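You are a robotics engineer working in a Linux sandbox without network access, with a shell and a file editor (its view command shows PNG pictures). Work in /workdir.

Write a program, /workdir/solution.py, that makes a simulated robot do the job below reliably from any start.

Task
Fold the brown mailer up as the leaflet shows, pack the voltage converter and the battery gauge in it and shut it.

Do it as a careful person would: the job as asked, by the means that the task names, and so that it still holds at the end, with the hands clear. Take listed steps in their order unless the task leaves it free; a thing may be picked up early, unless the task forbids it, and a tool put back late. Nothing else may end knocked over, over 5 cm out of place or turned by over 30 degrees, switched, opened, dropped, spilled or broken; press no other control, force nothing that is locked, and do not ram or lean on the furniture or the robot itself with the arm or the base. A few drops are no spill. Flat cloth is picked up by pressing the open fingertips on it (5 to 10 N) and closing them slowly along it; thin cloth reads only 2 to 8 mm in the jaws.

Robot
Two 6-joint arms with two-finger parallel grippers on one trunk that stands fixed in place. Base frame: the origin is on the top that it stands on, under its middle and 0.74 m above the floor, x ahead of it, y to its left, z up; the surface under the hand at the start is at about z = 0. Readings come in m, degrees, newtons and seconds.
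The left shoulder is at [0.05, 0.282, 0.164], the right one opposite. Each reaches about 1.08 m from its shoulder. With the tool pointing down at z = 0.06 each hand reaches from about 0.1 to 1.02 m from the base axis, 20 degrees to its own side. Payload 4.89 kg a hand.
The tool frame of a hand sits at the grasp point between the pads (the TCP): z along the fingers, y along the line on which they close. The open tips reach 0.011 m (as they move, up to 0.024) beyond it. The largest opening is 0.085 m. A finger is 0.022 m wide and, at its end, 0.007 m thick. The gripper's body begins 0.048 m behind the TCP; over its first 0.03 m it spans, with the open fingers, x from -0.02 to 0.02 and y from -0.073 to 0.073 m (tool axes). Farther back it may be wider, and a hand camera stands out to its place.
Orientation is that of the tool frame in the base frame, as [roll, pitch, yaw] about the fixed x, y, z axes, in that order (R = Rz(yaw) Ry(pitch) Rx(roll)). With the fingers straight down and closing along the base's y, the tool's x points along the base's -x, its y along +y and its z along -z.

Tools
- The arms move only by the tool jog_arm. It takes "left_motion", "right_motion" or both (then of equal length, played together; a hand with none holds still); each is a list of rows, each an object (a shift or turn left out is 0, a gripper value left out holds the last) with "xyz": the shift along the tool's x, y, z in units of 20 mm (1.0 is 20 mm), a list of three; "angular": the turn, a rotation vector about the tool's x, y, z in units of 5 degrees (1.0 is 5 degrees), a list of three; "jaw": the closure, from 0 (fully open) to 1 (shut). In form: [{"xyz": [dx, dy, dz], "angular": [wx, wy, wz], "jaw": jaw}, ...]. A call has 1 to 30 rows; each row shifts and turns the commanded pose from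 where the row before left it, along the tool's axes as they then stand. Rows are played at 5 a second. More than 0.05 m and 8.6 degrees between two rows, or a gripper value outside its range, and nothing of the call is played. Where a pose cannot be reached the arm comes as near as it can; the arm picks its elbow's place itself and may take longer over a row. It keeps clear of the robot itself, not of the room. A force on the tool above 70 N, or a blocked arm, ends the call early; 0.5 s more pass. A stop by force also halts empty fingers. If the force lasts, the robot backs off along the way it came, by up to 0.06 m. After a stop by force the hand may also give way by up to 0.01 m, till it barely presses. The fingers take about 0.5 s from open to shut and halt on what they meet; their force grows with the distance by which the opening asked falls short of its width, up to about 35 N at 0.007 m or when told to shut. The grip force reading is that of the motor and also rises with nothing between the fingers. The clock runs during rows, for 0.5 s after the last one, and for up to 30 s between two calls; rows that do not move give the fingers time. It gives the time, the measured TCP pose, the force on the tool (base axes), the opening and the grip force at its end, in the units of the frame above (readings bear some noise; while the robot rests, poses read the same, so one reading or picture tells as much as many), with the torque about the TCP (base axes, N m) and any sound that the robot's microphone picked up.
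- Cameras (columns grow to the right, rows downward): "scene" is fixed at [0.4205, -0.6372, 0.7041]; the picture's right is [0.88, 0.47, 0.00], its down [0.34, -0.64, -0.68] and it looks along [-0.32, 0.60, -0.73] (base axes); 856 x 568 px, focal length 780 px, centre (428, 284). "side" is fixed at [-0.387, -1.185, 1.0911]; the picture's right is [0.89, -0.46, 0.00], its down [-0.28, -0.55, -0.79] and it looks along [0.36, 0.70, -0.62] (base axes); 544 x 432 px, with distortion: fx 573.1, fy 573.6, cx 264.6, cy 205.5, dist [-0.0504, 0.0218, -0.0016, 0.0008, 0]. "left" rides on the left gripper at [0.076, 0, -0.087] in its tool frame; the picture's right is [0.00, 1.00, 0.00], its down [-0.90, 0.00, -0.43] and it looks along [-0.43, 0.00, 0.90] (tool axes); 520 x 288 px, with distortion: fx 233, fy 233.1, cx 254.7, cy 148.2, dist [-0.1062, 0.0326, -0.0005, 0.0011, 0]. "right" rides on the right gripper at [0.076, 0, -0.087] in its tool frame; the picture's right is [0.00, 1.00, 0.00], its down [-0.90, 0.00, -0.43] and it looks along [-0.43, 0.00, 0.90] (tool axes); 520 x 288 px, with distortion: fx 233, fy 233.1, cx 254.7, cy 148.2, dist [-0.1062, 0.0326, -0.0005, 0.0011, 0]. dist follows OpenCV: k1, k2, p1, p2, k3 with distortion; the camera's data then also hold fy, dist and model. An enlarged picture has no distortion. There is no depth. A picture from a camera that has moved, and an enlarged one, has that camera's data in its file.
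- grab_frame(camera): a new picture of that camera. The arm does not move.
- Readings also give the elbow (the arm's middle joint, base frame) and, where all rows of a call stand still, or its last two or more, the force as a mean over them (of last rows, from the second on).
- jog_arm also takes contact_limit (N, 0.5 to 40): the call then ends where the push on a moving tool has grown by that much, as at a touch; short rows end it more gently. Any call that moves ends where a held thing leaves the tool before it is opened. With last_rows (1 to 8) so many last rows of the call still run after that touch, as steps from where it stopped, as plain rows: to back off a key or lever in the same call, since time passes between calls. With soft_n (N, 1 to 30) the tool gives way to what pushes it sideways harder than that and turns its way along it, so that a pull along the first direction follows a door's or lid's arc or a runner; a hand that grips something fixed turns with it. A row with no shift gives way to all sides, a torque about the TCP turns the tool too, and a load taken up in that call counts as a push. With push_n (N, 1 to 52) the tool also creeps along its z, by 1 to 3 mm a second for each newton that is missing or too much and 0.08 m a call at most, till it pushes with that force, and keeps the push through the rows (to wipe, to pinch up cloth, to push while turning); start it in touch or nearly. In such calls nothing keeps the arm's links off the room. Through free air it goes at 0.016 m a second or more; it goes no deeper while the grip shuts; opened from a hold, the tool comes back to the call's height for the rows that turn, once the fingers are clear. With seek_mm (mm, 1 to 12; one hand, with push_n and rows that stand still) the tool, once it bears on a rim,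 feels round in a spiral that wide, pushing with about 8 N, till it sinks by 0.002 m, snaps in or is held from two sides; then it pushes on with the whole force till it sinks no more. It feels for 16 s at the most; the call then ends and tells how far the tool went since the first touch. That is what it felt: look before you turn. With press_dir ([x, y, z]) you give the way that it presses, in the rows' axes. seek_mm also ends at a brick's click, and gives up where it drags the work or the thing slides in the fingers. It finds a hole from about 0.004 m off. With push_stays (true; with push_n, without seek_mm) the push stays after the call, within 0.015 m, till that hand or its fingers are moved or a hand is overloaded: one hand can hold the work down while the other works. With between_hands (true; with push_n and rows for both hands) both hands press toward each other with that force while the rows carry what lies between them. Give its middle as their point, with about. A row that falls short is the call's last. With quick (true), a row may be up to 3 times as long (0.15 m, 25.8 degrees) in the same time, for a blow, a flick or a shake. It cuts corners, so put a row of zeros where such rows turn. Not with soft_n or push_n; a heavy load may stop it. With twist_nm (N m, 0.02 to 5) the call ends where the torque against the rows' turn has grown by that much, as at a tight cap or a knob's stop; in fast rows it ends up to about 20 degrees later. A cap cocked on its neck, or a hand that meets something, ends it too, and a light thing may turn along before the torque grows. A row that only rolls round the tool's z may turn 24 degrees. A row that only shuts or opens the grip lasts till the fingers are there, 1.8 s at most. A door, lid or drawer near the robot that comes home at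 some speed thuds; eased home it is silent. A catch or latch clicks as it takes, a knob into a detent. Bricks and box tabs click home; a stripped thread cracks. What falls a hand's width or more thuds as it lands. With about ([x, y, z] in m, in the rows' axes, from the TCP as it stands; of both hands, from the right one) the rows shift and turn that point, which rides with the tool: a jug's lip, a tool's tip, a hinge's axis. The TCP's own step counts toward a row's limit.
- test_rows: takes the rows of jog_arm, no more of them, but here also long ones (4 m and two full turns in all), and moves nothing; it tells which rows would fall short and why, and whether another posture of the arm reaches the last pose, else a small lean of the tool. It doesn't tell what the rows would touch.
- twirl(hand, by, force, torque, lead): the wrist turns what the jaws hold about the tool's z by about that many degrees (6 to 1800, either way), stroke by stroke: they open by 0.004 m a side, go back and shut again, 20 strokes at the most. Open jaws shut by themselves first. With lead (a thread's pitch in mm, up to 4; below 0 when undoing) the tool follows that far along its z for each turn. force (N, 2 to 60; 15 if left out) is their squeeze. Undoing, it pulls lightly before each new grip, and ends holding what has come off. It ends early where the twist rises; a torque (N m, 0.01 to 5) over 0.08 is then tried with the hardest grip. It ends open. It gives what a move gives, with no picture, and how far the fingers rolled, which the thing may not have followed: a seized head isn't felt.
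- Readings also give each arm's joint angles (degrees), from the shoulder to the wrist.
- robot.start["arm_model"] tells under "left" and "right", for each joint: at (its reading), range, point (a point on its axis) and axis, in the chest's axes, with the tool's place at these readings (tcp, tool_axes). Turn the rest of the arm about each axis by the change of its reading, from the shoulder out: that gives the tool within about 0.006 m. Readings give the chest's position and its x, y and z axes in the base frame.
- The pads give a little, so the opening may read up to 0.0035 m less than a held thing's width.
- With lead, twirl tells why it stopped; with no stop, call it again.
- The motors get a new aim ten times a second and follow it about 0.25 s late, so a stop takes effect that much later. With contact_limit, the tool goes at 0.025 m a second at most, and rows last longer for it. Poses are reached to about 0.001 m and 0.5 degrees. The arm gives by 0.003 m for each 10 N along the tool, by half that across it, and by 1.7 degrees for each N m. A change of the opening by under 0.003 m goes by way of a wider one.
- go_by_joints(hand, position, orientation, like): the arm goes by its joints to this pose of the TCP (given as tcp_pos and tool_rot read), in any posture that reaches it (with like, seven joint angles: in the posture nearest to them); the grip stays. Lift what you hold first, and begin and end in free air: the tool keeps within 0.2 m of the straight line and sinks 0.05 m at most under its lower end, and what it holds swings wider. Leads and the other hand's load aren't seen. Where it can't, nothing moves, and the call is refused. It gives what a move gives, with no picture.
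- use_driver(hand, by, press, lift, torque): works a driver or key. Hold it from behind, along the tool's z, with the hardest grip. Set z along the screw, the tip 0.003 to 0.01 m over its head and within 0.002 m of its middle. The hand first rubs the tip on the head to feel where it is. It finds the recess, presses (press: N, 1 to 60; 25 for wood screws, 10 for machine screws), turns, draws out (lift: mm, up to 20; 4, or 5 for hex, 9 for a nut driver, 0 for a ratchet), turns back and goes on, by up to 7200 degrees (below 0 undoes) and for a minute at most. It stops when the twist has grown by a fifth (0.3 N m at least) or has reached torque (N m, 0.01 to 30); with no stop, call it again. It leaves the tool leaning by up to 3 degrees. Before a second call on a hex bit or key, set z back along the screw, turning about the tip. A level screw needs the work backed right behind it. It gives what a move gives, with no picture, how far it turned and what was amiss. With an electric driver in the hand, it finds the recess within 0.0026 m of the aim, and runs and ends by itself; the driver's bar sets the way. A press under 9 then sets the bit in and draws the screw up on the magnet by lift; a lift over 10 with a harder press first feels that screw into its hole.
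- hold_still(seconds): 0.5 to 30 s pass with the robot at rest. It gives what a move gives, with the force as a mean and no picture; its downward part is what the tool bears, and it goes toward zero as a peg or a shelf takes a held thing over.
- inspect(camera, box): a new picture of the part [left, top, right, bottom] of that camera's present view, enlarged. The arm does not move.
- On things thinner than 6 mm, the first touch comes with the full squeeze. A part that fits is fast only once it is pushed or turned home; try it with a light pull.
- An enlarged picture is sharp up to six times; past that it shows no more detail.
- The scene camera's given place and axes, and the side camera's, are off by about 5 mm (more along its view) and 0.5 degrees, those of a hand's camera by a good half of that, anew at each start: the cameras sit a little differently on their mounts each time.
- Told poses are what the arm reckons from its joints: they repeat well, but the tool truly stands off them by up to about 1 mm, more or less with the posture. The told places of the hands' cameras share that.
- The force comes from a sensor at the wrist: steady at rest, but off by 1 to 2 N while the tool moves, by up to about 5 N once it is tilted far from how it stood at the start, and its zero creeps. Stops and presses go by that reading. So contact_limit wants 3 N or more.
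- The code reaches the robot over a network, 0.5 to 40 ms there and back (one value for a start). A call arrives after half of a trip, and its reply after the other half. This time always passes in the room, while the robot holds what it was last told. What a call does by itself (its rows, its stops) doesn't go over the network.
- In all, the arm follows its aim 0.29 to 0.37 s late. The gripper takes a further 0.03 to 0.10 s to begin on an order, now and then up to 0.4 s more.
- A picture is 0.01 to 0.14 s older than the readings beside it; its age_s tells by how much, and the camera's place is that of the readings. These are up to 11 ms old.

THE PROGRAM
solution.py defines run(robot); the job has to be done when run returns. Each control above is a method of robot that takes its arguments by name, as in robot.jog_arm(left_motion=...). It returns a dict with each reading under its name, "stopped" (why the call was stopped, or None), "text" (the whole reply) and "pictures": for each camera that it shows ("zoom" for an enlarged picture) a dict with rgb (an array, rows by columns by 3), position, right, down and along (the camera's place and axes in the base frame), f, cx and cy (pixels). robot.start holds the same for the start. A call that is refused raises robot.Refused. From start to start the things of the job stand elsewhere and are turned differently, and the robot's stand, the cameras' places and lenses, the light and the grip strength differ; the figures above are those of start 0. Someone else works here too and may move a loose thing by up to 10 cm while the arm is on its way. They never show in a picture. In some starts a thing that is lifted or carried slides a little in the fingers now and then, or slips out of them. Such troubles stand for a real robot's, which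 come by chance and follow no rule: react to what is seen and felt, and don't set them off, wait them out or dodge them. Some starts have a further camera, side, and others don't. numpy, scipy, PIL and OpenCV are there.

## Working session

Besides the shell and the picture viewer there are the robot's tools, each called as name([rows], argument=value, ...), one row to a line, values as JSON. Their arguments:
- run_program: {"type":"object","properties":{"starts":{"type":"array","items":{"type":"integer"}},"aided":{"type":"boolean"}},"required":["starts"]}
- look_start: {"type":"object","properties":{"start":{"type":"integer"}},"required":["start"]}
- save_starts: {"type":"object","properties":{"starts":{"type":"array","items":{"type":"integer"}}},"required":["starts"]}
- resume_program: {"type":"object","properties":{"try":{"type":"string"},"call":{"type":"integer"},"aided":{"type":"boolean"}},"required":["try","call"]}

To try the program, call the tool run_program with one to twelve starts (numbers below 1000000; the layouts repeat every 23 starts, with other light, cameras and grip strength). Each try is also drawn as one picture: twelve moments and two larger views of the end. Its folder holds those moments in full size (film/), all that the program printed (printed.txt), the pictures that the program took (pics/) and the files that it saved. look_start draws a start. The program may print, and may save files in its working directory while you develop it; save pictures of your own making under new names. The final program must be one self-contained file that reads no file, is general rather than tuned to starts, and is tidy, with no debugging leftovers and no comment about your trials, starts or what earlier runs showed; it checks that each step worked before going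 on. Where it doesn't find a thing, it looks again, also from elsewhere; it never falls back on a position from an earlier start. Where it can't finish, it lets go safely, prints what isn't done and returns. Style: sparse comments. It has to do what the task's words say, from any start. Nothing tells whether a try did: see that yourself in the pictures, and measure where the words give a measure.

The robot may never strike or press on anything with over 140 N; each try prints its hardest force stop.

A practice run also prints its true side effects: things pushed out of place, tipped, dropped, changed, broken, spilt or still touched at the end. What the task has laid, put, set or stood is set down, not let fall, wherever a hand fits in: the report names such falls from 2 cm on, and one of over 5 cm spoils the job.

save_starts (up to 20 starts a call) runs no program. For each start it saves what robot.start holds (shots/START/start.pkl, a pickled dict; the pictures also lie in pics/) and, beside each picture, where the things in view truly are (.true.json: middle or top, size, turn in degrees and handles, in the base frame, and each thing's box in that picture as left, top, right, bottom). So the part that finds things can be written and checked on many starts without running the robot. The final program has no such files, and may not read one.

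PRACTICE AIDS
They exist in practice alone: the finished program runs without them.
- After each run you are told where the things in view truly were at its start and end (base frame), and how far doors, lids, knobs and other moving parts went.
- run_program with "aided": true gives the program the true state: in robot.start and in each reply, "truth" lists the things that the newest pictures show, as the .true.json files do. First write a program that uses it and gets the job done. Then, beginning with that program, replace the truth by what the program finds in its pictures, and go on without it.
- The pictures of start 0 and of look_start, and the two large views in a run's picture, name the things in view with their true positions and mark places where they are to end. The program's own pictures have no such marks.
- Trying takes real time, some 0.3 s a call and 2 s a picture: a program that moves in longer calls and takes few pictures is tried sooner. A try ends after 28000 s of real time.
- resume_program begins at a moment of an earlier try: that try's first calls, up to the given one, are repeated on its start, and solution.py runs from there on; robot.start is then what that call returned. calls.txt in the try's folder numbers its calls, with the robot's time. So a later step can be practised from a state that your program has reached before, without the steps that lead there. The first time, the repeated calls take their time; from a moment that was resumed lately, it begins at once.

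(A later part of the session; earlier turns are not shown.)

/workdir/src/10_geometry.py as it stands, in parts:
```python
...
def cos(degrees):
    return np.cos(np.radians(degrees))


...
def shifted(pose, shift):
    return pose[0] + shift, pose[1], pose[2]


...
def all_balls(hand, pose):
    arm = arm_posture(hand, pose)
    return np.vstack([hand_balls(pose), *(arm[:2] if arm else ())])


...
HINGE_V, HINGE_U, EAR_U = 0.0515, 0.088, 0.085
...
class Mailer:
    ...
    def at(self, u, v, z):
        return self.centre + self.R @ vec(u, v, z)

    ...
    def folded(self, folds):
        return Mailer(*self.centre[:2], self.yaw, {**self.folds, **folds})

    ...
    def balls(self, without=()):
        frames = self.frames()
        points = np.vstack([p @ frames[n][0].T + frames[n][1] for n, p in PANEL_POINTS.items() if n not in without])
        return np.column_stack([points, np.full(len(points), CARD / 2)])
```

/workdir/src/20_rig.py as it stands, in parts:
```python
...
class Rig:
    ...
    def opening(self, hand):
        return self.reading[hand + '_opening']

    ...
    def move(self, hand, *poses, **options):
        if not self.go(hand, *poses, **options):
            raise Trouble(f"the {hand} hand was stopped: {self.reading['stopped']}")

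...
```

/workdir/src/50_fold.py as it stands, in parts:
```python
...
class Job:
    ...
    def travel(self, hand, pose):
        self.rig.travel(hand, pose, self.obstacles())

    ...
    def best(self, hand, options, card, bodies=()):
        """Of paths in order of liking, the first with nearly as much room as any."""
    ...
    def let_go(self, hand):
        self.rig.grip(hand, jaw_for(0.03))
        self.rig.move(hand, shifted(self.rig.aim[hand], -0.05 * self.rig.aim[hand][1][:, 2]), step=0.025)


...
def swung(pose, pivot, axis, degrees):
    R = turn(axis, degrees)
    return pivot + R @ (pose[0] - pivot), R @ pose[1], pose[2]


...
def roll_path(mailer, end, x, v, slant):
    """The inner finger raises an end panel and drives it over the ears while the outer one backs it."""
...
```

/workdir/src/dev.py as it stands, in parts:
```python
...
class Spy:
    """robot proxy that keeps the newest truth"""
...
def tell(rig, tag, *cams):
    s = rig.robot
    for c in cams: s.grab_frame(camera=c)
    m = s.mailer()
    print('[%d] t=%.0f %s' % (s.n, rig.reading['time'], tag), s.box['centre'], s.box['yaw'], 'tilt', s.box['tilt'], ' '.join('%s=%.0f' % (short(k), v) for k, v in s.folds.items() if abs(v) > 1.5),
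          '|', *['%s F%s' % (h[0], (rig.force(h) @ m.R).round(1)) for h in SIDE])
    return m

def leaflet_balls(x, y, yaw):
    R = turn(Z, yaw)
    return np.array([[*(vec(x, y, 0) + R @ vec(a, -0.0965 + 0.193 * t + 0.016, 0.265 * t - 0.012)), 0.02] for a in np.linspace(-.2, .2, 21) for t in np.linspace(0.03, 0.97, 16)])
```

```bash
cd /workdir; cat src/10_geometry.py src/20_rig.py
```

```text
"""Folds the roll-end mailer, packs the converter and the gauge in it and shuts it."""
import itertools

import cv2
import numpy as np
from scipy import ndimage
from scipy.optimize import least_squares
from scipy.spatial import cKDTree
from scipy.spatial.distance import cdist
from scipy.spatial.transform import Rotation

SIDE = {'left': 1, 'right': -1}
OTHER = {'left': 'right', 'right': 'left'}


class Trouble(Exception):
    pass


def vec(*values):
    return np.array(values, float)


X, Y, Z = np.eye(3)


def unit(v):
    return v / np.linalg.norm(v)


def turn(axis, degrees):
    return cv2.Rodrigues(unit(axis) * np.radians(degrees))[0]


def cos(degrees):
    return np.cos(np.radians(degrees))


def sin(degrees):
    return np.sin(np.radians(degrees))


def wrap(degrees, period=360):
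    return (degrees + period / 2) % period - period / 2


def rotvec(R):
    return Rotation.from_matrix(R).as_rotvec()


def upright(x, lean=0, toward=X):
    """Tool axes: fingers down, camera toward x, then the wrist leaned toward a direction."""
    x = unit(vec(x[0], x[1], 0))
    return turn(np.cross(Z, toward), lean) @ np.column_stack([x, np.cross(x, Z), -Z])


def reach_of(jaw):
    """How far the fingertips stand beyond the TCP."""
    return 0.011 + 0.0132 * (1 - (1 - jaw) ** 2)


def jaw_for(opening):
    return float(np.clip(1 - opening / 0.085, 0, 1))


def pose_at(point, R, local, jaw=1.0):
    """The pose (position, axes, jaw) that brings a point of the tool to a place."""
    return point - R @ local, R, jaw


def between(a, b, step=0.04, swing=8.0, extra_roll=0):
    """Poses that lead from a to b; the roll about the tool's z may go the long way round."""
    axis = np.cross(a[1][:, 2], b[1][:, 2])
    tilt = np.degrees(np.arctan2(np.linalg.norm(axis), a[1][:, 2] @ b[1][:, 2]))
    axis = axis if tilt > 1e-6 else Z
    rest = (turn(axis, tilt) @ a[1]).T @ b[1]
    roll = np.degrees(np.arctan2(rest[1, 0], rest[0, 0]))
    roll -= np.sign(roll) * extra_roll
    n = int(max(1, np.ceil(np.linalg.norm(b[0] - a[0]) / step), np.ceil(np.hypot(tilt, roll) / swing)))
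    return [(a[0] + (b[0] - a[0]) * t, turn(axis, tilt * t) @ a[1] @ turn(Z, roll * t), a[2] + (b[2] - a[2]) * t)
            for t in np.arange(1, n + 1) / n]


def through(poses, **limits):
    return [p for a, b in zip(poses, poses[1:]) for p in between(a, b, **limits)]


def shifted(pose, shift):
    return pose[0] + shift, pose[1], pose[2]


# ---- the robot as balls (x, y, z, radius)

def chain(a, b, radius, n):
    t = np.linspace(0, 1, n)[:, None]
    return np.column_stack([a + (b - a) * t, np.full(n, radius)])


POST = np.vstack([chain(vec(0, 0, 0.015), vec(0, 0, 0.035), 0.046, 2), chain(vec(-0.06, 0, 0.09), vec(0.035, 0, 0.09), 0.034, 5),
                  chain(vec(0, 0, 0.1), vec(-0.12, 0, 0.8), 0.023, 28)])
FINGER_BALLS = 6
ELBOW_ROOM = 0.27, 0.68  # how far the arms may swing out behind and beside the stand


def hand_balls(pose):
    """The first FINGER_BALLS balls are the pads."""
    p, R, jaw = pose
    w, tip = 0.0425 * (1 - jaw), reach_of(jaw)
    finger = [(0.005, w + 0.003, tip - 0.007, 0.006), (-0.005, w + 0.003, tip - 0.007, 0.006), (0, w + 0.004, tip - 0.019, 0.011),
              (0, w + 0.008, tip - 0.034, 0.013), (0, 0.016 + 0.85 * w, tip - 0.05, 0.015), (0, 0.03 + 0.6 * w, -0.042, 0.017),
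              (0, 0.045 + 0.24 * w, -0.062, 0.019), (0, 0.02, -0.068, 0.022), (0, 0.025, -0.09, 0.022)]
    balls = [(x, s * y, z, r) for x, y, z, r in finger for s in (1, -1)]
    balls += [(-0.038, 0, -0.096, 0.02), (-0.038, 0, -0.112, 0.02), (0.082, 0, -0.098, 0.026), (0.05, 0, -0.115, 0.014)]
    balls += [(0, 0, z, 0.04) for z in (-0.125, -0.15, -0.18, -0.21, -0.242, -0.265)]
    balls = np.array(balls)
    balls[:, :3] = p + balls[:, :3] @ R.T
    return balls


def arm_posture(hand, pose):
    """The balls of the arm's upper and lower part and its last joint's angle, or None out of reach."""
    p, R = pose[:2]
    s = SIDE[hand]
    shoulder, wrist = vec(0.06, 0.42 * s, 0.164), p - 0.242 * R[:, 2]
    d = wrist - shoulder
    if np.hypot(d[0], d[1]) < 0.17:
        return None
    pan = np.arctan2(d[1], d[0]) + s * np.arcsin(0.134 / np.hypot(d[0], d[1]))
    ahead = vec(np.cos(pan), np.sin(pan), 0)
    inward = s * vec(ahead[1], -ahead[0], 0)
    link = s * np.cross(inward, R[:, 2])
    if np.linalg.norm(link) < 0.4:
        return None
    link = unit(link)
    bend = wrist - 0.1 * link
    x, z = (bend - shoulder) @ ahead, bend[2] - shoulder[2]
    span, last = np.hypot(x, z), np.degrees(np.arctan2(-s * R[:, 1] @ link, -R[:, 0] @ link))
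    if not 0.17 < span < 0.79 or abs(last) > 171:
        return None
    lift = np.arctan2(x, z) - np.arccos((span ** 2 + 0.425 ** 2 - 0.392 ** 2) / (2 * 0.425 * span))
    elbow = shoulder + 0.425 * (np.sin(lift) * ahead + np.cos(lift) * Z)
    upper = [chain(shoulder - 0.08 * Z, shoulder + 0.02 * Z, 0.065, 3), chain(shoulder + 0.06 * inward, shoulder + 0.158 * inward, 0.06, 3),
             chain(shoulder + 0.138 * inward, elbow + 0.138 * inward, 0.052, 9), chain(elbow + 0.15 * inward, elbow + 0.02 * inward, 0.057, 4)]
    lower = [chain(elbow + 0.007 * inward, bend - 0.127 * inward, 0.041, 10), chain(bend - 0.147 * inward, bend, 0.042, 5),
             chain(bend - 0.02 * link, wrist, 0.042, 4)]
    return np.vstack(upper), np.vstack(lower), last


def all_balls(hand, pose):
    arm = arm_posture(hand, pose)
    return np.vstack([hand_balls(pose), *(arm[:2] if arm else ())])


def gap(a, b):
    if not len(b):
        return 1.0
    return (cdist(a[:, :3], b[:, :3]) - a[:, 3:] - b[:, 3]).min()


def clearance(hand, path, hard, soft=(), bodies=(), enough=-1.0):
    """The least room along a path. The pads may touch what is soft; bodies are the other arm's."""
    least, before = 1.0, None
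    for pose in path:
        arm = arm_posture(hand, pose)
        if arm is None or (before is not None and abs(arm[2] - before) > 90):
            return -1.0
        before = arm[2]
        own = hand_balls(pose)
        moving = np.vstack([own, arm[1]])
        whole = np.vstack([moving, arm[0]])
        x, y, z, radius = whole[FINGER_BALLS:].T
        least = min(least, gap(own, arm[0]), gap(whole, POST), gap(moving, hard), gap(moving[FINGER_BALLS:], soft),
                    gap(whole, bodies) - 0.005, (z - radius).min() + 0.005,
                    (x - radius).min() + ELBOW_ROOM[0], ELBOW_ROOM[1] - (abs(y) + radius).max())
        if least < enough:
            break
    return least


# ---- the mailer: u along its length, v toward the lid, from the middle of its floor

CARD = 0.003
HINGE_V, HINGE_U, EAR_U = 0.0515, 0.088, 0.085


def mirrored(half):
    return half + [(-u, v) for u, v in half[::-1]]


def make_panels():
    """name: (parent, distance of the hinge from the middle, outward direction, outline in the flat blank)."""
    notch = [(0.011 * cos(a), -0.111 + 0.011 * sin(a)) for a in (0, 30, 60)]
    corner = [(0.0524 + 0.02 * cos(a), 0.243 + 0.02 * sin(a)) for a in (0, 30, 60, 90)]
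    panels = {'floor': (None, 0, X, mirrored([(0.088, -0.0515), (0.088, 0.0515)])),
              'front': ('floor', HINGE_V, -Y, mirrored(notch[::-1] + [(0.085, -0.111), (0.085, -0.0515)])),
              'back': ('floor', HINGE_V, Y, mirrored([(0.085, 0.0515), (0.085, 0.11)])),
              'lid': ('back', 0.11, Y, mirrored([(0.0778, 0.11), (0.0778, 0.21)])),
              'flap': ('lid', 0.21, Y, mirrored([(0.0724, 0.21)] + corner))}
    ear = [(0.085, 0.0545), (0.1327, 0.0545), (0.1327, 0.0935), (0.1074, 0.107), (0.085, 0.109)]
    wing = [(0.0778, 0.113), (0.0837, 0.114), (0.096, 0.12), (0.1117, 0.1335), (0.1268, 0.154), (0.1268, 0.1864), (0.0778, 0.204)]
    inner = [(0.154, 0.0486), (0.2117, 0.0455), (0.2117, 0.009), (0.2144, 0.009)]
    for s in (1, -1):
        ends = {'outer': ('floor', HINGE_U, [(0.088, -0.0529), (0.147, -0.0529), (0.147, 0.0529), (0.088, 0.0529)]),
                'top': (('outer', s), 0.147, [(0.147, -0.0529), (0.154, -0.0486), (0.154, 0.0486), (0.147, 0.0529)]),
                'inner': (('top', s), 0.154, [(u, -v) for u, v in inner] + inner[::-1]),
                'front ear': ('front', EAR_U, [(u, -v) for u, v in ear[::-1]]),
                'back ear': ('back', EAR_U, ear), 'wing': ('lid', 0.077, wing)}
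        for name, (parent, hinge, outline) in ends.items():
            panels[name, s] = (parent, hinge, s * X, [(s * u, v) for u, v in outline[::s]])
    return {name: (*rest, np.array([(u, v, CARD / 2) for u, v in outline])) for name, (*rest, outline) in panels.items()}


PANELS = make_panels()


def spread(outline, step):
    """Points on and within an outline."""
    rim = [a + (b - a) * t for a, b in zip(outline, np.roll(outline, -1, 0))
           for t in np.arange(0, 1, step / max(step, np.linalg.norm(b - a)))]
    low, high = outline.min(0), outline.max(0)
    grid = [vec(u, v, low[2]) for u in np.arange(low[0] + step, high[0], step) for v in np.arange(low[1] + step, high[1], step)]
    return np.array(rim + [p for p in grid if cv2.pointPolygonTest(outline[:, :2].astype('f4'), (p[0], p[1]), False) > 0])


PANEL_POINTS = {name: spread(panel[3], 0.012) for name, panel in PANELS.items()}


class Mailer:
    """Where the mailer lies and how far each crease is folded (degrees)."""

    def __init__(self, x, y, yaw, folds=None):
        self.centre, self.yaw, self.R = vec(x, y, 0), yaw, turn(Z, yaw)
        self.folds = dict(folds or {})
        self.u, self.v = self.R[:, 0], self.R[:, 1]

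    def at(self, u, v, z):
        return self.centre + self.R @ vec(u, v, z)

    def local(self, point):
        return (point - self.centre) @ self.R

    def moved(self, x, y, yaw):
        return Mailer(x, y, yaw, self.folds)

    def folded(self, folds):
        return Mailer(*self.centre[:2], self.yaw, {**self.folds, **folds})

    def frames(self):
        """For each panel, the turn and shift that take it from the flat blank to its place."""
        frames = {None: (self.R, self.centre)}
        for name, (parent, hinge, out, _) in PANELS.items():
            R, t = frames[parent]
            fold, pivot = turn(np.cross(out, Z), self.folds.get(name, 0)), hinge * out + CARD / 2 * Z
            frames[name] = R @ fold, t + R @ (pivot - fold @ pivot)
        return frames

    def balls(self, without=()):
        frames = self.frames()
        points = np.vstack([p @ frames[n][0].T + frames[n][1] for n, p in PANEL_POINTS.items() if n not in without])
        return np.column_stack([points, np.full(len(points), CARD / 2)])


# ---- the arms

def around_shoulder(hand, path, bulge):
    """Bends a straight path into an arc about the arm's first axis."""
    axis = vec(0.06, 0.42 * SIDE[hand], 0)
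    t = np.linspace(0, 1, len(path))
    (x0, y0, _), (x1, y1, _) = path[0][0] - axis, path[-1][0] - axis
    radius = np.interp(t, (0, 1), np.hypot((x0, x1), (y0, y1))) + bulge * np.sin(np.pi * t)
    angle = np.interp(t, (0, 1), np.arctan2((y0, y1), (x0, x1)))
    return [(axis + vec(r * np.cos(a), r * np.sin(a), p[2]), R, jaw) for r, a, (p, R, jaw) in zip(radius, angle, path)]


class Rig:
    """Keeps the commanded poses and turns paths of poses into rows."""

    def __init__(self, robot):
        self.robot, self.reading = robot, robot.start
        self.aim = {h: (*self.measured(h), jaw_for(robot.start[h + '_opening'])) for h in SIDE}

    def measured(self, hand):
        return vec(*self.reading[hand + '_tcp_pos']), Rotation.from_euler('xyz', self.reading[hand + '_tool_rot'], True).as_matrix()

    def force(self, hand):
        return vec(*self.reading[hand + '_force'])

    def opening(self, hand):
        return self.reading[hand + '_opening']

    def rows(self, hand, path):
        rows, (p, R, _) = [], self.aim[hand]
        for q, S, jaw in path:
            rows.append({'xyz': (R.T @ (q - p) / 0.02).tolist(), 'angular': (np.degrees(rotvec(R.T @ S)) / 5).tolist(),
                         'jaw': float(np.clip(jaw, 0, 1))})
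            p, R = q, S
        return rows

    def play(self, paths, **options):
        """Plays a path for one hand or both; False if that was stopped on the way."""
        count = max(map(len, paths.values()))
        paths = {h: list(path) + [path[-1]] * (count - len(path)) for h, path in paths.items()}
        for first in range(0, count, 30):
            part = {h: path[first:first + 30] for h, path in paths.items()}
            self.reading = self.robot.jog_arm(**{h + '_motion': self.rows(h, path) for h, path in part.items()}, **options)
            self.aim.update({h: path[-1] for h, path in part.items()})
            if self.reading['stopped']:
                self.aim = {h: (*self.measured(h), self.aim[h][2]) for h in SIDE}
                return False
        return True

    def go(self, hand, *poses, step=0.04, swing=8.0, **options):
        return self.play({hand: through([self.aim[hand], *poses], step=step, swing=swing)}, **options)

    def move(self, hand, *poses, **options):
        if not self.go(hand, *poses, **options):
            raise Trouble(f"the {hand} hand was stopped: {self.reading['stopped']}")

    def grip(self, hand, jaw, rows=2):
        self.play({hand: [(*self.aim[hand][:2], jaw)] * rows})

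    def touch(self, hand, shift, force=4.0, step=0.002):
        """Moves till the tool meets something; True if it did."""
        return not self.go(hand, shifted(self.aim[hand], shift), step=step, contact_limit=force)

    def press(self, hand, force):
        """Bears down with this force till the hand is next moved."""
        pose = self.aim[hand]
        self.play({hand: [pose] * 6}, push_n=force, push_stays=True, press_dir=(pose[1].T @ -Z).tolist())
        self.resync(hand)

    def wait(self, seconds):
        self.reading = self.robot.hold_still(seconds=seconds)

    def route(self, hand, goal, hard):
        """The lowest path to the goal that keeps clear of everything, or None."""
        start, bodies = self.aim[hand], all_balls(OTHER[hand], self.aim[OTHER[hand]])
        ends = [clearance(hand, [pose], hard, bodies=bodies) - 0.0015 for pose in (start, goal)]
        for margin in (0.02, 0.01, 0.003):
            for height, along_tool in [(0, False)] + [(h, a) for h in (0.06, 0.11, 0.16, 0.22, 0.28) for a in (False, True)]:
                a, b = [shifted(p, max(0, height - p[0][2]) * (p[1][:, 2] / min(-0.7, p[1][2, 2]) if along_tool else Z)) for p in (start, goal)]
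                a, b = (*a[:2], start[2]), (*b[:2], goal[2])
                for bulge, extra in itertools.product((None, 0, -0.05, 0.08), (0, 360)):
                    middle = [a] + between(a, b, 0.03, 7, extra)
                    middle = middle if bulge is None else around_shoulder(hand, middle, bulge)
                    legs = (middle, margin), ([start, a], min(margin, ends[0])), ([b, goal], max(0.001, min(margin, ends[1])))
                    if all(clearance(hand, through(leg, step=0.012, swing=4), hard, bodies=bodies, enough=need) >= need for leg, need in legs):
                        return through([start] + middle + [goal], step=0.04)
        return None

    def travel(self, hand, goal, hard):
        path = self.route(hand, goal, hard)
        if path is None:
            raise Trouble(f'the {hand} hand finds no free way')
        if not self.play({hand: path + [goal]}):
            raise Trouble(f"the {hand} hand was stopped on its way: {self.reading['stopped']}")
        self.resync(hand)
        if np.linalg.norm(self.aim[hand][0] - goal[0]) > 0.0015:
            print('   travel', hand, 'err', ((self.aim[hand][0] - goal[0]) * 1000).round(1), self.force(hand))

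    def resync(self, hand):
        """In free air the hand stands where it is aimed."""
        self.aim[hand] = (*self.measured(hand), self.aim[hand][2])
```

```bash
cd /workdir; cat src/50_fold.py src/dev.py e.py fake.py; cat mk.sh
```

```text
# ---- the job

def tip_corner(R, jaw, direction):
    """The point of the fingertips' ends that lies farthest along a direction (tool frame)."""
    d = np.tanh(30 * (direction @ R))
    return vec(0.011 * d[0], (0.0425 * (1 - jaw) + 0.007) * d[1], reach_of(jaw))


def tip_at(point, R, direction, jaw=1.0):
    return pose_at(point, R, tip_corner(R, jaw, direction), jaw)


def swept(hand, path):
    return np.vstack([all_balls(hand, pose) for pose in path[::max(1, len(path) // 8)] + path[-1:]])


class Job:
    def __init__(self, robot):
        self.rig = Rig(robot)
        self.mailer = None
        self.room = np.zeros((0, 4))
        self.floor = {hand: 0.0 for hand in SIDE}

    def obstacles(self):
        return np.vstack([self.room, self.mailer.balls()])

    def travel(self, hand, pose):
        self.rig.travel(hand, pose, self.obstacles())

    def park(self, hand):
        self.travel(hand, (vec(0.42, 0.33 * SIDE[hand], 0.2), upright(-X), self.rig.aim[hand][2]))

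    def best(self, hand, options, card, bodies=()):
        """Of paths in order of liking, the first with nearly as much room as any."""
        rooms, whole = [], self.obstacles()
        for path in options:
            bar = max(rooms, default=-1)
            room = min(0.02, clearance(hand, path[:1], whole))
            rooms.append(room if room < bar else min(room, clearance(hand, path[::max(1, len(path) // 14)] + path[-1:], self.room, card, bodies, bar)))
            if rooms[-1] >= 0.02:
                break
        print('   room', hand, round(max(rooms), 4))
        if max(rooms) < -0.004:
            raise Trouble(f'the {hand} hand has no room to work')
        return next(i for i, room in enumerate(rooms) if room > max(rooms) - 0.002)

    def hold_down(self, hand, spots, card, work, force=30):
        """Presses the mailer on the table at one of the spots, out of the way of the other hand's work."""
        rig, own = self.rig, SIDE[hand] * Y
        options = [[tip_at(spot + height * Z, upright(turn(Z, roll) @ self.mailer.u, lean, turn(Z, way) @ own), -Z) for height in (0.025, 0.007, 0)]
                   for lean in (10, 20, 30) for way in (0, 45, -45, 90, -90) for spot in spots for roll in (0, 90, 180, 270)]
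        path = options[self.best(hand, options, card, swept(OTHER[hand], work))]
        self.travel(hand, path[0])
        rig.move(hand, path[1])
        if not rig.touch(hand, -0.014 * Z):
            raise Trouble('nothing under the hand that should hold the mailer down')
        rig.press(hand, force)

    def lift_off(self, hand, height=0.02):
        self.rig.move(hand, shifted(self.rig.aim[hand], (height + 0.01) * Z), step=0.015)
        self.rig.resync(hand)

    def settled_force(self, hand, path=()):
        self.rig.play({hand: list(path) + [(list(path) or [self.rig.aim[hand]])[-1]] * 2})
        return self.rig.force(hand)

    def pry(self, hand, hinge, out, length, R, squeeze, angles):
        """Raises a flat panel by rubbing a fingertip up its edge, pressed toward the crease."""
        rig = self.rig
        self.travel(hand, tip_at(hinge + (length + 0.008) * out + 0.007 * Z, R, -out))
        ground = self.floor[hand]
        if rig.touch(hand, -0.011 * Z, step=0.0015):
            ground = rig.aim[hand][0][2] - reach_of(1)
            print('   ground', ground, rig.force(hand))
        rig.move(hand, tip_at(hinge * vec(1, 1, 0) + (length + 0.008) * out + (ground + 0.0008) * Z, R, -out))
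        zero = self.settled_force(hand)
        if not rig.touch(hand, -0.016 * out, step=0.001):
            return False
        start = rig.aim[hand]
        tip = start[0] + R @ tip_corner(R, 1, -out) - hinge
        radius, low = tip @ out, np.degrees(np.arctan2(tip[2], tip @ out))
        print('   edge', radius - length, low)
        arc = lambda a: tip_at(hinge + radius * (cos(a + low) * out + sin(a + low) * Z), R, -out)
        force, done = self.settled_force(hand) - zero, 0
        for angle in angles:
            push = force @ (cos(done) * out + sin(done) * Z)
            print('   pry', done, 'C %.1f T %.1f r %.1f' % (push, force @ (sin(done) * out - cos(done) * Z), (radius - length) * 1000))
            radius -= np.clip((squeeze - push) / 3500, -0.002, 0.003)
            force = self.settled_force(hand, [arc(a) for a in np.linspace(done, angle, 4)]) - zero
            done = angle
        rig.move(hand, shifted(rig.aim[hand], 0.012 * out), step=0.004)
        return True

    def front_grips(self, mailer, hand, angle, leans=(0, 15, 30)):
        """Ways to pinch the front wall, standing at this angle, toward the hand's own end: (above it, on it)."""
        end = np.sign(mailer.u @ Y) * SIDE[hand]
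        along = sin(angle) * Z - cos(angle) * mailer.v
        spot = mailer.at(0.035 * end, -HINGE_V, CARD / 2) + 0.024 * along
        return [[pose_at(spot + back * along, turn(mailer.u, 90 - angle) @ upright(x * mailer.u, lean, end * mailer.u), vec(0, 0, 0.024), jaw_for(0.03))
                 for back in (0.05, 0)] for lean in leans for x in (end, -end)]

    def pinch(self, hand, path):
        self.travel(hand, path[0])
        self.rig.move(hand, path[1], step=0.02)
        self.rig.grip(hand, 1)
        return self.rig.opening(hand) > 0.001

    def let_go(self, hand):
        self.rig.grip(hand, jaw_for(0.03))
        self.rig.move(hand, shifted(self.rig.aim[hand], -0.05 * self.rig.aim[hand][1][:, 2]), step=0.025)


def carried(pose, source, target):
    """Where a hand that holds the mailer is once the mailer has gone from source to target."""
    return target.at(*source.local(pose[0])), target.R @ source.R.T @ pose[1], pose[2]


def swung(pose, pivot, axis, degrees):
    R = turn(axis, degrees)
    return pivot + R @ (pose[0] - pivot), R @ pose[1], pose[2]


def push_arc(hinge, out, radius, angles, x, lean):
    """A fingertip under a panel, driving it round its crease; lean gives the hand's outward lean at each angle."""
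    path = []
    for a in angles:
        along, normal = cos(a) * out + sin(a) * Z, cos(a) * Z - sin(a) * out
        R = upright(x, lean(a), out)
        ahead = normal if a > 90 else -out
        path.append(tip_at(hinge + radius * along - CARD / 2 * normal, R, ahead))
    return path


def tip_against(point, R, normal):
    """The closed fingertips' middle over a point of a face, just touching it."""
    centre = vec(0, 0, reach_of(1))
    return pose_at(point - normal * (normal @ R @ (tip_corner(R, 1, normal) - centre)), R, centre)


def ear_paths(mailer, wall, end, angles):
    """Ways for a fingertip to sweep an ear round, from behind its wall to the inside."""
    ear, side = (wall + ' ear', end), 1 if wall == 'back' else -1
    frames = [mailer.folded({ear: a}).frames()[ear] for a in angles]
    share = np.interp(angles, (20, 130), (0, 1))
    points = [R @ vec(end * (EAR_U + 0.039 - 0.003 * t), side * (HINGE_V + 0.019), 0) + shift for t, (R, shift) in zip(share, frames)]
    out, inward = end * mailer.u, -side * mailer.v
    for lean, first, last, roll, spin in itertools.product((15, 25, 35), (0, -40), (30, 75), (90, 270, 0, 180), (0, 90)):
        path = []
        for t, point, (R, _) in zip(share, points, frames):
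            x, way = turn(Z, roll - spin * t * end * side) @ out, first + (last - first) * t
            path.append(tip_against(point, upright(x, lean + (18 - lean) * t, cos(way) * out + sin(way) * inward), R[:, 2]))
        yield [shifted(path[0], 0.04 * out)] + path


def roll_path(mailer, end, x, v, slant):
    """The inner finger raises an end panel and drives it over the ears while the outer one backs it."""
    out = end * mailer.u
    keys = [(HINGE_U + 0.107 * cos(a) + 0.007, 0.0015 + 0.107 * sin(a), np.interp(a, (40, 85), (25, 15)), None) for a in range(10, 86, 5)]
    for a in range(0, 91, 10):
        u = 0.0845 - 0.046 * sin(a) + 0.0115 * cos(a)
        keys.append((u, 0.0605 + 0.046 * cos(a) + 0.0015 * sin(a), 15, max(u, np.interp(a, (70, 90), (0.098, 0.094)))))
    keys += [(0.042, 0.054, 13, 0.091), (0.045, 0.045, 10, 0.0905), (0.047, 0.036, 6, 0.0905), (0.052, 0.03, 3, 0.0905),
             (0.06, 0.028, 0, 0.09), (0.068, 0.028, 0, 0.09), (0.074, 0.028, 0, 0.0897), (0.079, 0.028, 0, 0.0897)]
    path = []
    for u, z, lean, outer in keys:
        R = turn(mailer.u, slant) @ upright(x, lean, out)
        opening = 0 if outer is None else (outer - u) / cos(lean)
        jaw = jaw_for(opening)
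        path.append(pose_at(mailer.at(end * u, v, z), R, vec(0, -np.sign(R[:, 1] @ out) * opening / 2, reach_of(jaw)), jaw))
    return path


# ======== dev only
import time, pickle
np.set_printoptions(precision=4, suppress=True, linewidth=160)
def tname(n):
    w = n[13:].split()
    s = {'left': -1, 'right': 1}.get(w[0])
    rest = ' '.join(w[1:] if s else w)
    key = {'front wall': 'front', 'back wall': 'back', 'lid': 'lid', 'tuck flap': 'flap', 'outer wall': 'outer', 'wall top': 'top', 'inner wall': 'inner', 'lid wing': 'wing'}.get(rest, rest)
    return (key, s) if s else key
def short(k): return k if isinstance(k, str) else ''.join(w[0] for w in k[0].split()) + '+-'[k[1] < 0]
class Spy:
    """robot proxy that keeps the newest truth"""
    def __init__(s, robot):
        s._r = robot; s.start = robot.start; s.Refused = robot.Refused; s.truth = robot.start.get('truth', []); s.folds = {}; s.n = 0; s.box = None
        s._take(robot.start)
    def _take(s, r):
        if r.get('truth'):
            s.truth = r['truth']
            for t in s.truth:
                if t['name'] == 'brown mailer': s.box = t
                elif 'now' in t and t['name'].startswith('brown mailer'): s.folds[tname(t['name'])] = t['now']
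    def __getattr__(s, name):
        def f(**kw):
            r = getattr(s._r, name)(**kw); s.n += 1; s._take(r)
            if r.get('stopped'): print('   [%d] stopped: %s' % (s.n, r['stopped'][:70]))
            if name == 'jog_arm':
                extra = [l for l in r['text'].split('\n') if not l.startswith(('time', 'left_', 'right_', 'chest', 'left joints', 'right joints', 'stopped'))]
                if extra and not r.get('stopped'): print('   [%d]' % s.n, str(extra)[:200])
            return r
        return f
    def mailer(s): return Mailer(*s.box['centre'][:2], s.box['yaw'], s.folds)
    def thing(s, name): return next((t for t in s.truth if t['name'] == name), None)
def tell(rig, tag, *cams):
    s = rig.robot
    for c in cams: s.grab_frame(camera=c)
    m = s.mailer()
    print('[%d] t=%.0f %s' % (s.n, rig.reading['time'], tag), s.box['centre'], s.box['yaw'], 'tilt', s.box['tilt'], ' '.join('%s=%.0f' % (short(k), v) for k, v in s.folds.items() if abs(v) > 1.5),
          '|', *['%s F%s' % (h[0], (rig.force(h) @ m.R).round(1)) for h in SIDE])
    return m

def leaflet_balls(x, y, yaw):
    R = turn(Z, yaw)
    return np.array([[*(vec(x, y, 0) + R @ vec(a, -0.0965 + 0.193 * t + 0.016, 0.265 * t - 0.012)), 0.02] for a in np.linspace(-.2, .2, 21) for t in np.linspace(0.03, 0.97, 16)])
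def run(robot):
    robot = Spy(robot); job = Job(robot); rig = job.rig
    job.room = leaflet_balls(-.163, -.091, 88)
    m = job.mailer = tell(rig, 'start')
    job.lift_off('left', 0.03)
    grips = job.front_grips(m, 'right', m.folds['front'], leans=(15, 8, 0))
    work = grips[job.best('right', grips, m.balls(without=['front']), all_balls('left', rig.aim['left']))]
    job.pinch('right', work)
    rig.move('right', swung(rig.aim['right'], m.at(0, -HINGE_V, CARD / 2), m.u, m.folds['front'] - 89))
    m = job.mailer = tell(rig, 'pinched', 'left')
    holder = all_balls('right', rig.aim['right'])
    for wall in ('back', 'front'):
        ear = (wall + ' ear', 1)
        options = list(ear_paths(m, wall, 1, np.arange(-15, 146, 10)))
        k = job.best('left', options, m.balls(without=[ear]), holder); work = options[k]; print(k)
        job.travel('left', work[0])
        rig.move('left', *work, step=0.01); tell(rig, 'ear', 'left')
        rig.wait(4); rig.move('left', *work[:7:-1]); m = job.mailer = tell(rig, 'rest', 'left')
        rig.move('left', shifted(work[8], 0.03 * m.u + 0.01 * Z))
    grip = rig.aim['right']
    options = [roll_path(m, 1, x, v, slant) for v, slant in ((-0.005, 0), (-0.008, 8), (-0.01, 14)) for x in (-m.v, m.v)]
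    k = job.best('left', options, m.folded({'back': 90}).balls(without=[(n, 1) for n in ('outer', 'top', 'inner', 'front ear', 'back ear')]), holder); work = options[k]; print(k)
    job.travel('left', work.pop(0))
    rig.move('right', swung(grip, m.at(-HINGE_U, 0, 0), -m.v, 10), swing=3); tell(rig, 'tilted', 'left')
    rig.move('left', work[0], step=0.015)
    rig.move('right', grip, swing=2); tell(rig, 'on finger', 'left')
    for a, b in ((0, 8), (8, 16), (16, 21), (21, 26), (26, 30), (30, 34)):
        rig.move('left', *work[a:b], step=0.008); tell(rig, 'roll %d' % b, 'left'); print(rig.opening('left'))
    rig.grip('left', 1, 4); tell(rig, 'pinch', 'left'); print(rig.opening('left'))
    rig.move('left', shifted(rig.aim['left'], -0.003 * Z)); tell(rig, 'down', 'left')
    job.let_go('left'); tell(rig, 'free', 'left', 'right', 'scene')
"""offline dry run: rows are integrated, touches happen after 8 mm"""
import numpy as np, pickle
from scipy.spatial.transform import Rotation as Rot
class Fake:
    class Refused(Exception): pass
    def __init__(s, n=1):
        s.start = pickle.load(open(f'/workdir/shots/{n}/start.pkl', 'rb'))
        s.p = {h: [np.array(s.start[h + '_tcp_pos']), Rot.from_euler('xyz', s.start[h + '_tool_rot'], True).as_matrix(), 0.0] for h in ('left', 'right')}
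        s.t = 0; s.log = []
    def put(s, h, pose):
        s.p[h] = list(pose); s.start = s.reply()
    def reply(s, stopped=None):
        r = {'stopped': stopped, 'text': '', 'time': s.t}
        for h, (p, R, j) in s.p.items():
            r[h + '_tcp_pos'] = p.tolist(); r[h + '_tool_rot'] = Rot.from_matrix(R).as_euler('xyz', True).tolist(); r[h + '_force'] = [0, 0, 0]; r[h + '_opening'] = max(0.0027, 0.085 * (1 - j))
        return r
    def jog_arm(s, contact_limit=None, **kw):
        stop = None
        for h in s.p:
            d = 0
            for row in kw.get(h + '_motion', []):
                p, R, j = s.p[h]; step = np.array(row['xyz']) * 0.02
                assert np.linalg.norm(step) <= 0.05 and np.linalg.norm(row['angular']) * 5 <= 8.6, row
                s.p[h] = [p + R @ step, R @ Rot.from_rotvec(np.radians(np.array(row['angular']) * 5)).as_matrix(), row['jaw']]
                s.log.append((h, tuple(s.p[h])))
                d += np.linalg.norm(step)
                if contact_limit and d > 0.0075: stop = 'touch'; break
        s.t += 0.5 + 0.2 * max(len(kw.get(h + '_motion', [])) for h in s.p)
        return s.reply(stop)
    def hold_still(s, seconds): s.t += seconds; return s.reply()
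#!/bin/bash
cd /workdir
if [ -n "$1" ]; then cat src/[0-9]*.py src/dev.py "$1" > solution.py; else cat src/[0-9]*.py > solution.py; fi
python3 -c "import ast;ast.parse(open('/workdir/solution.py').read())"
```

```bash
cd /workdir; ls runs | tail -8; ls runs/024_start1 runs/024_start1/pics runs/024_start1/film; cat runs/024_start1/printed.txt; tail -5 runs/024_start1/calls.txt; ls shots/1 shots/1/pics
```

```text
017_start1
018_start1
019_start1
020_start1
021_start1
022_start1
023_start1
024_start1
runs/024_start1:
calls.txt
film
film.png
pics
printed.txt
solution.py

runs/024_start1/film:
00_144s.png
01_144s.png
02_152s.png
03_167s.png
04_176s.png
05_187s.png
06_187s.png
07_197s.png
08_210s.png
09_221s.png
10_223s.png
11_223s.png

runs/024_start1/pics:
087_scene.json
087_scene.png
094_left.json
094_left.png
099_left.json
099_left.png
103_left.json
103_left.png
108_left.json
108_left.png
111_left.json
111_left.png
116_left.json
116_left.png
119_left.json
119_left.png
121_left.json
121_left.png
124_left.json
124_left.png
126_left.json
126_left.png
128_left.json
128_left.png
130_left.json
130_left.png
132_left.json
132_left.png
134_left.json
134_left.png
136_left.json
136_left.png
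140_left.json
140_left.png
141_right.json
141_right.png
142_scene.json
142_scene.png
[0] t=144 start [0.261, -0.151, 0.002] 90.0 tilt 0 front=79 back=76 | l F[ 4.   3.3 24.8] r F[-1.  -2.3 -1.2]
   room right 0.02
[6] t=156 pinched [0.26, -0.151, 0.002] 90.0 tilt 0 front=89 back=73 | l F[2.7 0.  2.3] r F[ 0.7  0.6 -0.8]
   room left 0.0008
85
[10] t=168 ear [0.26, -0.152, 0.002] 90.0 tilt 0 be+=140 front=89 back=72 | l F[ 2.5 -0.6  1.7] r F[-0.8  0.9 -0.2]
[13] t=176 rest [0.261, -0.151, 0.002] 90.0 tilt 0 be+=81 front=89 back=70 | l F[ 2.1 -0.6  1.6] r F[ 0.1  1.1 -0.5]
   room left 0.0138
2
[17] t=187 ear [0.26, -0.151, 0.002] 90.0 tilt 0 fe+=143 be+=81 front=89 back=70 | l F[ 2.5 -0.4  1. ] r F[-0.2  0.4 -0.6]
[20] t=194 rest [0.26, -0.151, 0.002] 90.0 tilt 0 fe+=82 be+=81 front=89 back=70 | l F[ 1.5 -0.4  1. ] r F[ 0.5  0.1 -0.2]
   room left 0.0153
2
[24] t=199 tilted [0.261, -0.154, 0.017] 90.0 tilt 7 t+=-4 i+=-3 o+=-9 fe+=82 be+=81 front=89 back=70 o-=3 t-=4 | l F[ 1.8 -0.2  2.3] r F[2.6 1.  4.1]
[27] t=202 on finger [0.261, -0.151, 0.003] 90.0 tilt 1 fe+=82 be+=81 front=89 back=70 | l F[2.2 0.1 1.6] r F[-1.9  0.9  4. ]
[29] t=205 roll 8 [0.261, -0.151, 0.003] 90.0 tilt 1 fe+=82 be+=81 front=89 back=70 | l F[ 2.4 -0.1  1.5] r F[-0.7  0.3  3.3]
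0.0
[31] t=210 roll 16 [0.261, -0.151, 0.003] 90.0 tilt 1 fe+=82 be+=81 front=89 back=70 | l F[2.  0.1 1.6] r F[-0.3  0.4  3.8]
0.002
[33] t=212 roll 21 [0.261, -0.151, 0.003] 90.0 tilt 1 fe+=82 be+=81 front=89 back=70 | l F[ 1.7 -0.4  1.6] r F[-0.   0.8  3.8]
0.0428
[35] t=214 roll 26 [0.261, -0.151, 0.003] 90.0 tilt 1 fe+=84 be+=81 front=89 back=70 | l F[ 1.6 -0.2  1.9] r F[-0.3  0.5  3.4]
0.0503
[37] t=216 roll 30 [0.261, -0.151, 0.003] 90.0 tilt 1 fe+=85 be+=81 front=89 back=70 | l F[ 0.5 -0.3  0.4] r F[0.2 0.7 3.3]
0.0304
[39] t=217 roll 34 [0.261, -0.151, 0.003] 90.0 tilt 1 fe+=86 be+=81 front=89 back=70 | l F[ 0.1 -0.4  0.5] r F[-0.   0.8  3.7]
0.0112
[41] t=219 pinch [0.261, -0.151, 0.003] 90.0 tilt 1 fe+=90 be+=81 front=89 back=70 | l F[2.7 0.1 0.3] r F[-1.2  1.1  2.6]
0.0032
[43] t=220 down [0.261, -0.151, 0.003] 90.0 tilt 1 fe+=90 be+=81 front=89 back=70 | l F[3.2 1.9 7.5] r F[-1.   0.8  2. ]
[48] t=222 free [0.261, -0.151, 0.003] 90.0 tilt 1 fe+=82 be+=81 front=89 back=70 | l F[ 0.  -0.3  0.3] r F[-0.4  0.9  2.9]
109 221.4 s jog_arm
110 222.5 s jog_arm
111 222.5 s grab_frame
112 222.6 s grab_frame
113 222.6 s grab_frame
shots/1:
pics
start.pkl

shots/1/pics:
000_left.json
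000_left.png
000_left.true.json
000_right.json
000_right.png
000_right.true.json
000_scene.json
000_scene.png
000_scene.true.json
000_side.json
000_side.png
000_side.true.json
```

View /workdir/start0/pics/000_scene.png

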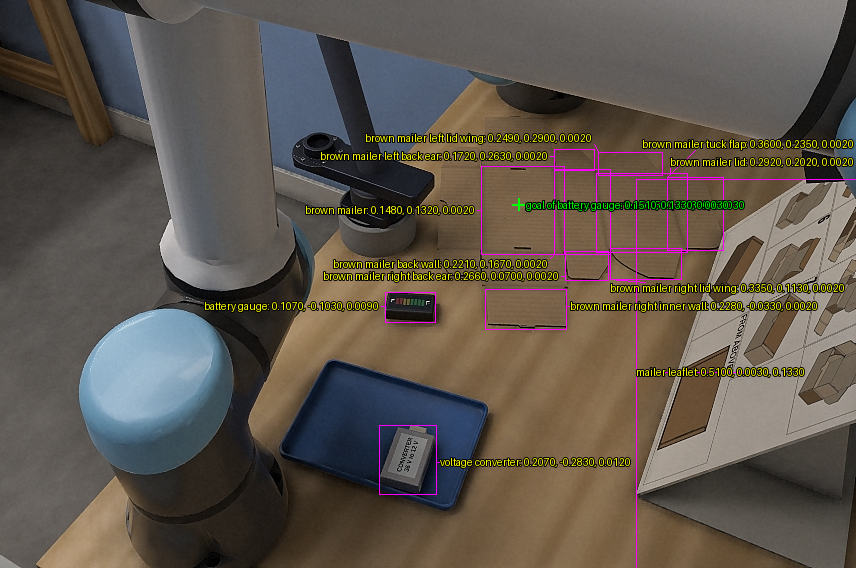

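```bash
cd /workdir; python3 - <<'E'
import re
s=open('src/50_fold.py').read()
s=s.replace("""    keys = [(HINGE_U + 0.107 * cos(a) + 0.007,""","""    keys = [(0.238, 0.012, 25, None)]
    keys += [(HINGE_U + 0.107 * cos(a) + 0.007,""")
open('src/50_fold.py','w').write(s)
E
cat > e.py <<'E'
def run(robot):
    robot = Spy(robot); job = Job(robot); rig = job.rig
    job.room = leaflet_balls(-.163, -.091, 88)
    robot.grab_frame(camera='left')
    m = job.mailer = tell(rig, 'start', 'right')
    rig.aim['right'] = (*rig.aim['right'][:2], 1.0); rig.aim['left'] = (*rig.aim['left'][:2], 1.0)
    rig.move('left', shifted(rig.aim['left'], 0.03 * m.u + 0.02 * Z))
    holder = all_balls('right', rig.aim['right'])
    grip = rig.aim['right']
    options = [roll_path(m, 1, x, v, slant) for v, slant in ((-0.005, 0), (-0.008, 8), (-0.01, 14)) for x in (-m.v, m.v)]
    k = job.best('left', options, m.folded({'back': 90}).balls(without=[(n, 1) for n in ('outer', 'top', 'inner', 'front ear', 'back ear')]), holder); work = options[k]; print(k)
    job.travel('left', work.pop(0))
    rig.move('right', swung(grip, m.at(-HINGE_U, 0, 0), -m.v, 12), swing=3); tell(rig, 'tilted', 'left')
    rig.move('left', work[0], step=0.015)
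    rig.move('right', grip, swing=2); tell(rig, 'on finger', 'left')
    for a, b in ((0, 8), (8, 16), (16, 21), (21, 26), (26, 30), (30, 34)):
        rig.move('left', *work[a:b], step=0.008); tell(rig, 'roll %d' % b, 'left'); print(rig.opening('left'))
    rig.grip('left', 1, 4); tell(rig, 'pinch', 'left'); print(rig.opening('left'))
    rig.move('left', shifted(rig.aim['left'], -0.003 * Z)); tell(rig, 'down', 'left')
    job.let_go('left'); tell(rig, 'free', 'left', 'right', 'scene')
E
./mk.sh e.py; sed -n 80,90p runs/024_start1/calls.txt
```

```text
80 182.2 s jog_arm
81 187.1 s jog_arm
82 187.1 s grab_frame
83 191.7 s hold_still
84 194.3 s jog_arm
85 194.4 s grab_frame
86 195.2 s jog_arm
87 197.4 s jog_arm
88 198.9 s jog_arm
89 198.9 s grab_frame
90 199.8 s jog_arm
```

resume_program(try="024_start1", call=85, aided=true)

```text
start 1: the program ran to its end; ended at 227 s after 30 calls; force stops 0; side effects: post mailer front is still touched; picture: runs/025_start1/film.png
truly, at the start (base frame, m): brown mailer middle [0.217, -0.124, 0.002], turned 110.0 degrees; voltage converter middle [0.095, 0.209, 0.012], turned -68.0 degrees; brown mailer inside top [0.214, -0.125, 0.003], turned 110.0 degrees; battery gauge middle [0.33, 0.281, 0.009], turned 140.0 degrees; brown mailer left front ear middle [0.328, -0.198, 0.002], turned to -0.0 degrees (shut 90.0, open 0.0); brown mailer front wall middle [0.293, -0.097, 0.002], turned to 0.0 degrees (shut 90.0, open 0.0); brown mailer left inner wall middle [0.279, -0.296, 0.002], turned to -0.0 degrees (shut 90.0, open 0.0); brown mailer left wall top middle [0.268, -0.266, 0.002], turned to -0.0 degrees (shut 90.0, open 0.0)
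truly, at the end (base frame, m): brown mailer middle [0.261, -0.151, 0.003], turned 90.0 degrees; voltage converter middle [0.095, 0.209, 0.012], turned -68.0 degrees; brown mailer inside top [0.257, -0.151, 0.004], turned 90.0 degrees; battery gauge middle [0.33, 0.281, 0.009], turned 140.0 degrees; brown mailer right inner wall middle [0.261, -0.051, 0.066], turned to 69.6 degrees (shut 90.0, open 0.0); brown mailer front wall middle [0.313, -0.151, 0.032], turned to 88.9 degrees (shut 90.0, open 0.0); brown mailer right wall top middle [0.261, -0.025, 0.051], turned to 34.3 degrees (shut 90.0, open 0.0); brown mailer left front ear middle [0.313, -0.258, 0.032], turned to -1.0 degrees (shut 90.0, open 0.0); brown mailer right front ear middle [0.291, -0.064, 0.03], turned to 85.4 degrees (shut 90.0, open 0.0); brown mailer right outer wall middle [0.261, -0.044, 0.024], turned to 51.4 degrees (shut 90.0, open 0.0); brown mailer right back ear middle [0.219, -0.062, 0.036], turned to 81.0 degrees (shut 90.0, open 0.0); brown mailer left outer wall middle [0.26, -0.269, 0.004], turned to 0.8 degrees (shut 90.0, open 0.0); brown mailer right lid wing middle [0.168, -0.051, 0.102], turned to 0.9 degrees (shut 90.0, open 0.0); brown mailer back wall middle [0.198, -0.15, 0.03], turned to 67.2 degrees (shut 90.0, open 0.0); brown mailer left wall top middle [0.26, -0.302, 0.005], turned to 1.2 degrees (shut 90.0, open 0.0); brown mailer left back ear middle [0.198, -0.258, 0.03], turned to 0.1 degrees (shut 90.0, open 0.0)
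truly, parts that move: brown mailer left front ear turns from 90 (shut) to 0 (open) degrees: -0 at the start, -1 to -0 on the way, -1 at the end; brown mailer front wall turns from 90 (shut) to 0 (open) degrees: 0 at the start, 0 to 89.3 on the way, 88.9 at the end; brown mailer left inner wall turns from 90 (shut) to 0 (open) degrees: -0 at the start, -0 to 0.5 on the way, 0.5 at the end; brown mailer left wall top turns from 90 (shut) to 0 (open) degrees: -0 at the start, -0 to 5.2 on the way, 1.2 at the end; brown mailer right wall top turns from 90 (shut) to 0 (open) degrees: 0.6 at the start, 0.1 to 67.7 on the way, 34.3 at the end; brown mailer right inner wall turns from 90 (shut) to 0 (open) degrees: -0 at the start, -0 to 123 on the way, 69.6 at the end; brown mailer right outer wall turns from 90 (shut) to 0 (open) degrees: -0.1 at the start, -0.1 to 90.5 on the way, 51.4 at the end; brown mailer right front ear turns from 90 (shut) to 0 (open) degrees: -1 at the start, -1 to 142.7 on the way, 85.4 at the end
[2] t=194 start [0.26, -0.151, 0.002] 90.0 tilt 0 fe+=82 front=89 be+=81 back=70 | l F[ 1.7 -0.4  1.2] r F[ 0.8  0.1 -0.8]
   room left 0.0184
2
[6] t=200 tilted [0.262, -0.155, 0.02] 90.0 tilt 8 fe+=82 front=89 be+=81 o-=3 back=70 t-=5 | l F[2.4 0.  1.8] r F[3.2 1.5 5.3]
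[9] t=203 on finger [0.261, -0.152, 0.003] 90.0 tilt 1 fe+=82 front=89 o+=14 t+=12 i+=11 be+=81 back=69 | l F[ 5.  -0.2  2. ] r F[-4.6  0.5  5.4]
[11] t=207 roll 8 [0.261, -0.151, 0.003] 90.0 tilt 1 fe+=84 front=89 o+=44 t+=9 i+=8 be+=81 back=69 | l F[ 3.2 -0.3  1.5] r F[-0.7  0.9  3.8]
0.0
[13] t=211 roll 16 [0.261, -0.151, 0.003] 90.0 tilt 1 fe+=89 front=89 o+=83 t+=6 i+=6 be+=86 back=69 | l F[2.5 0.1 0.9] r F[-0.5  0.7  3.7]
0.0
[15] t=212 roll 21 [0.261, -0.151, 0.003] 90.0 tilt 1 fe+=90 front=89 o+=90 t+=30 i+=14 be+=91 back=69 | l F[ 2.8 -1.1  3.4] r F[-0.4  1.1  3.4]
0.0355
[17] t=216 roll 26 [0.261, -0.151, 0.003] 90.0 tilt 1 fe+=90 front=89 o+=90 t+=68 i+=28 be+=97 back=69 | l F[ 1.8 -0.6  3.1] r F[-0.1  1.1  3.1]
0.058
[19] t=218 roll 30 [0.261, -0.151, 0.003] 90.0 tilt 1 fe+=89 front=89 o+=89 t+=60 i+=81 be+=91 back=68 | l F[-0.1 -0.3  2.4] r F[-0.3  0.4  3.6]
0.0384
[21] t=219 roll 34 [0.261, -0.15, 0.003] 90.0 tilt 1 fe+=90 front=89 o+=90 t+=56 i+=115 be+=89 back=68 | l F[-4.  -1.   0.4] r F[4.1 0.6 1. ]
0.0145
[23] t=222 pinch [0.26, -0.151, 0.003] 90.0 tilt 1 fe+=90 front=89 o+=90 t+=56 i+=123 be+=90 back=68 | l F[ 0.3 -0.6  0.7] r F[0.2 0.6 2. ]
0.0092
[25] t=223 down [0.261, -0.151, 0.003] 90.0 tilt 1 fe+=90 front=89 o+=90 t+=56 i+=123 be+=90 back=68 | l F[1.6 0.9 4.9] r F[-0.1  0.7  1.4]
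[30] t=226 free [0.261, -0.151, 0.003] 90.0 tilt 1 fe+=85 front=89 o+=51 t+=34 i+=70 be+=81 back=67 | l F[ 0.1 -0.9  0.6] r F[1.5 0.8 2.2]
```

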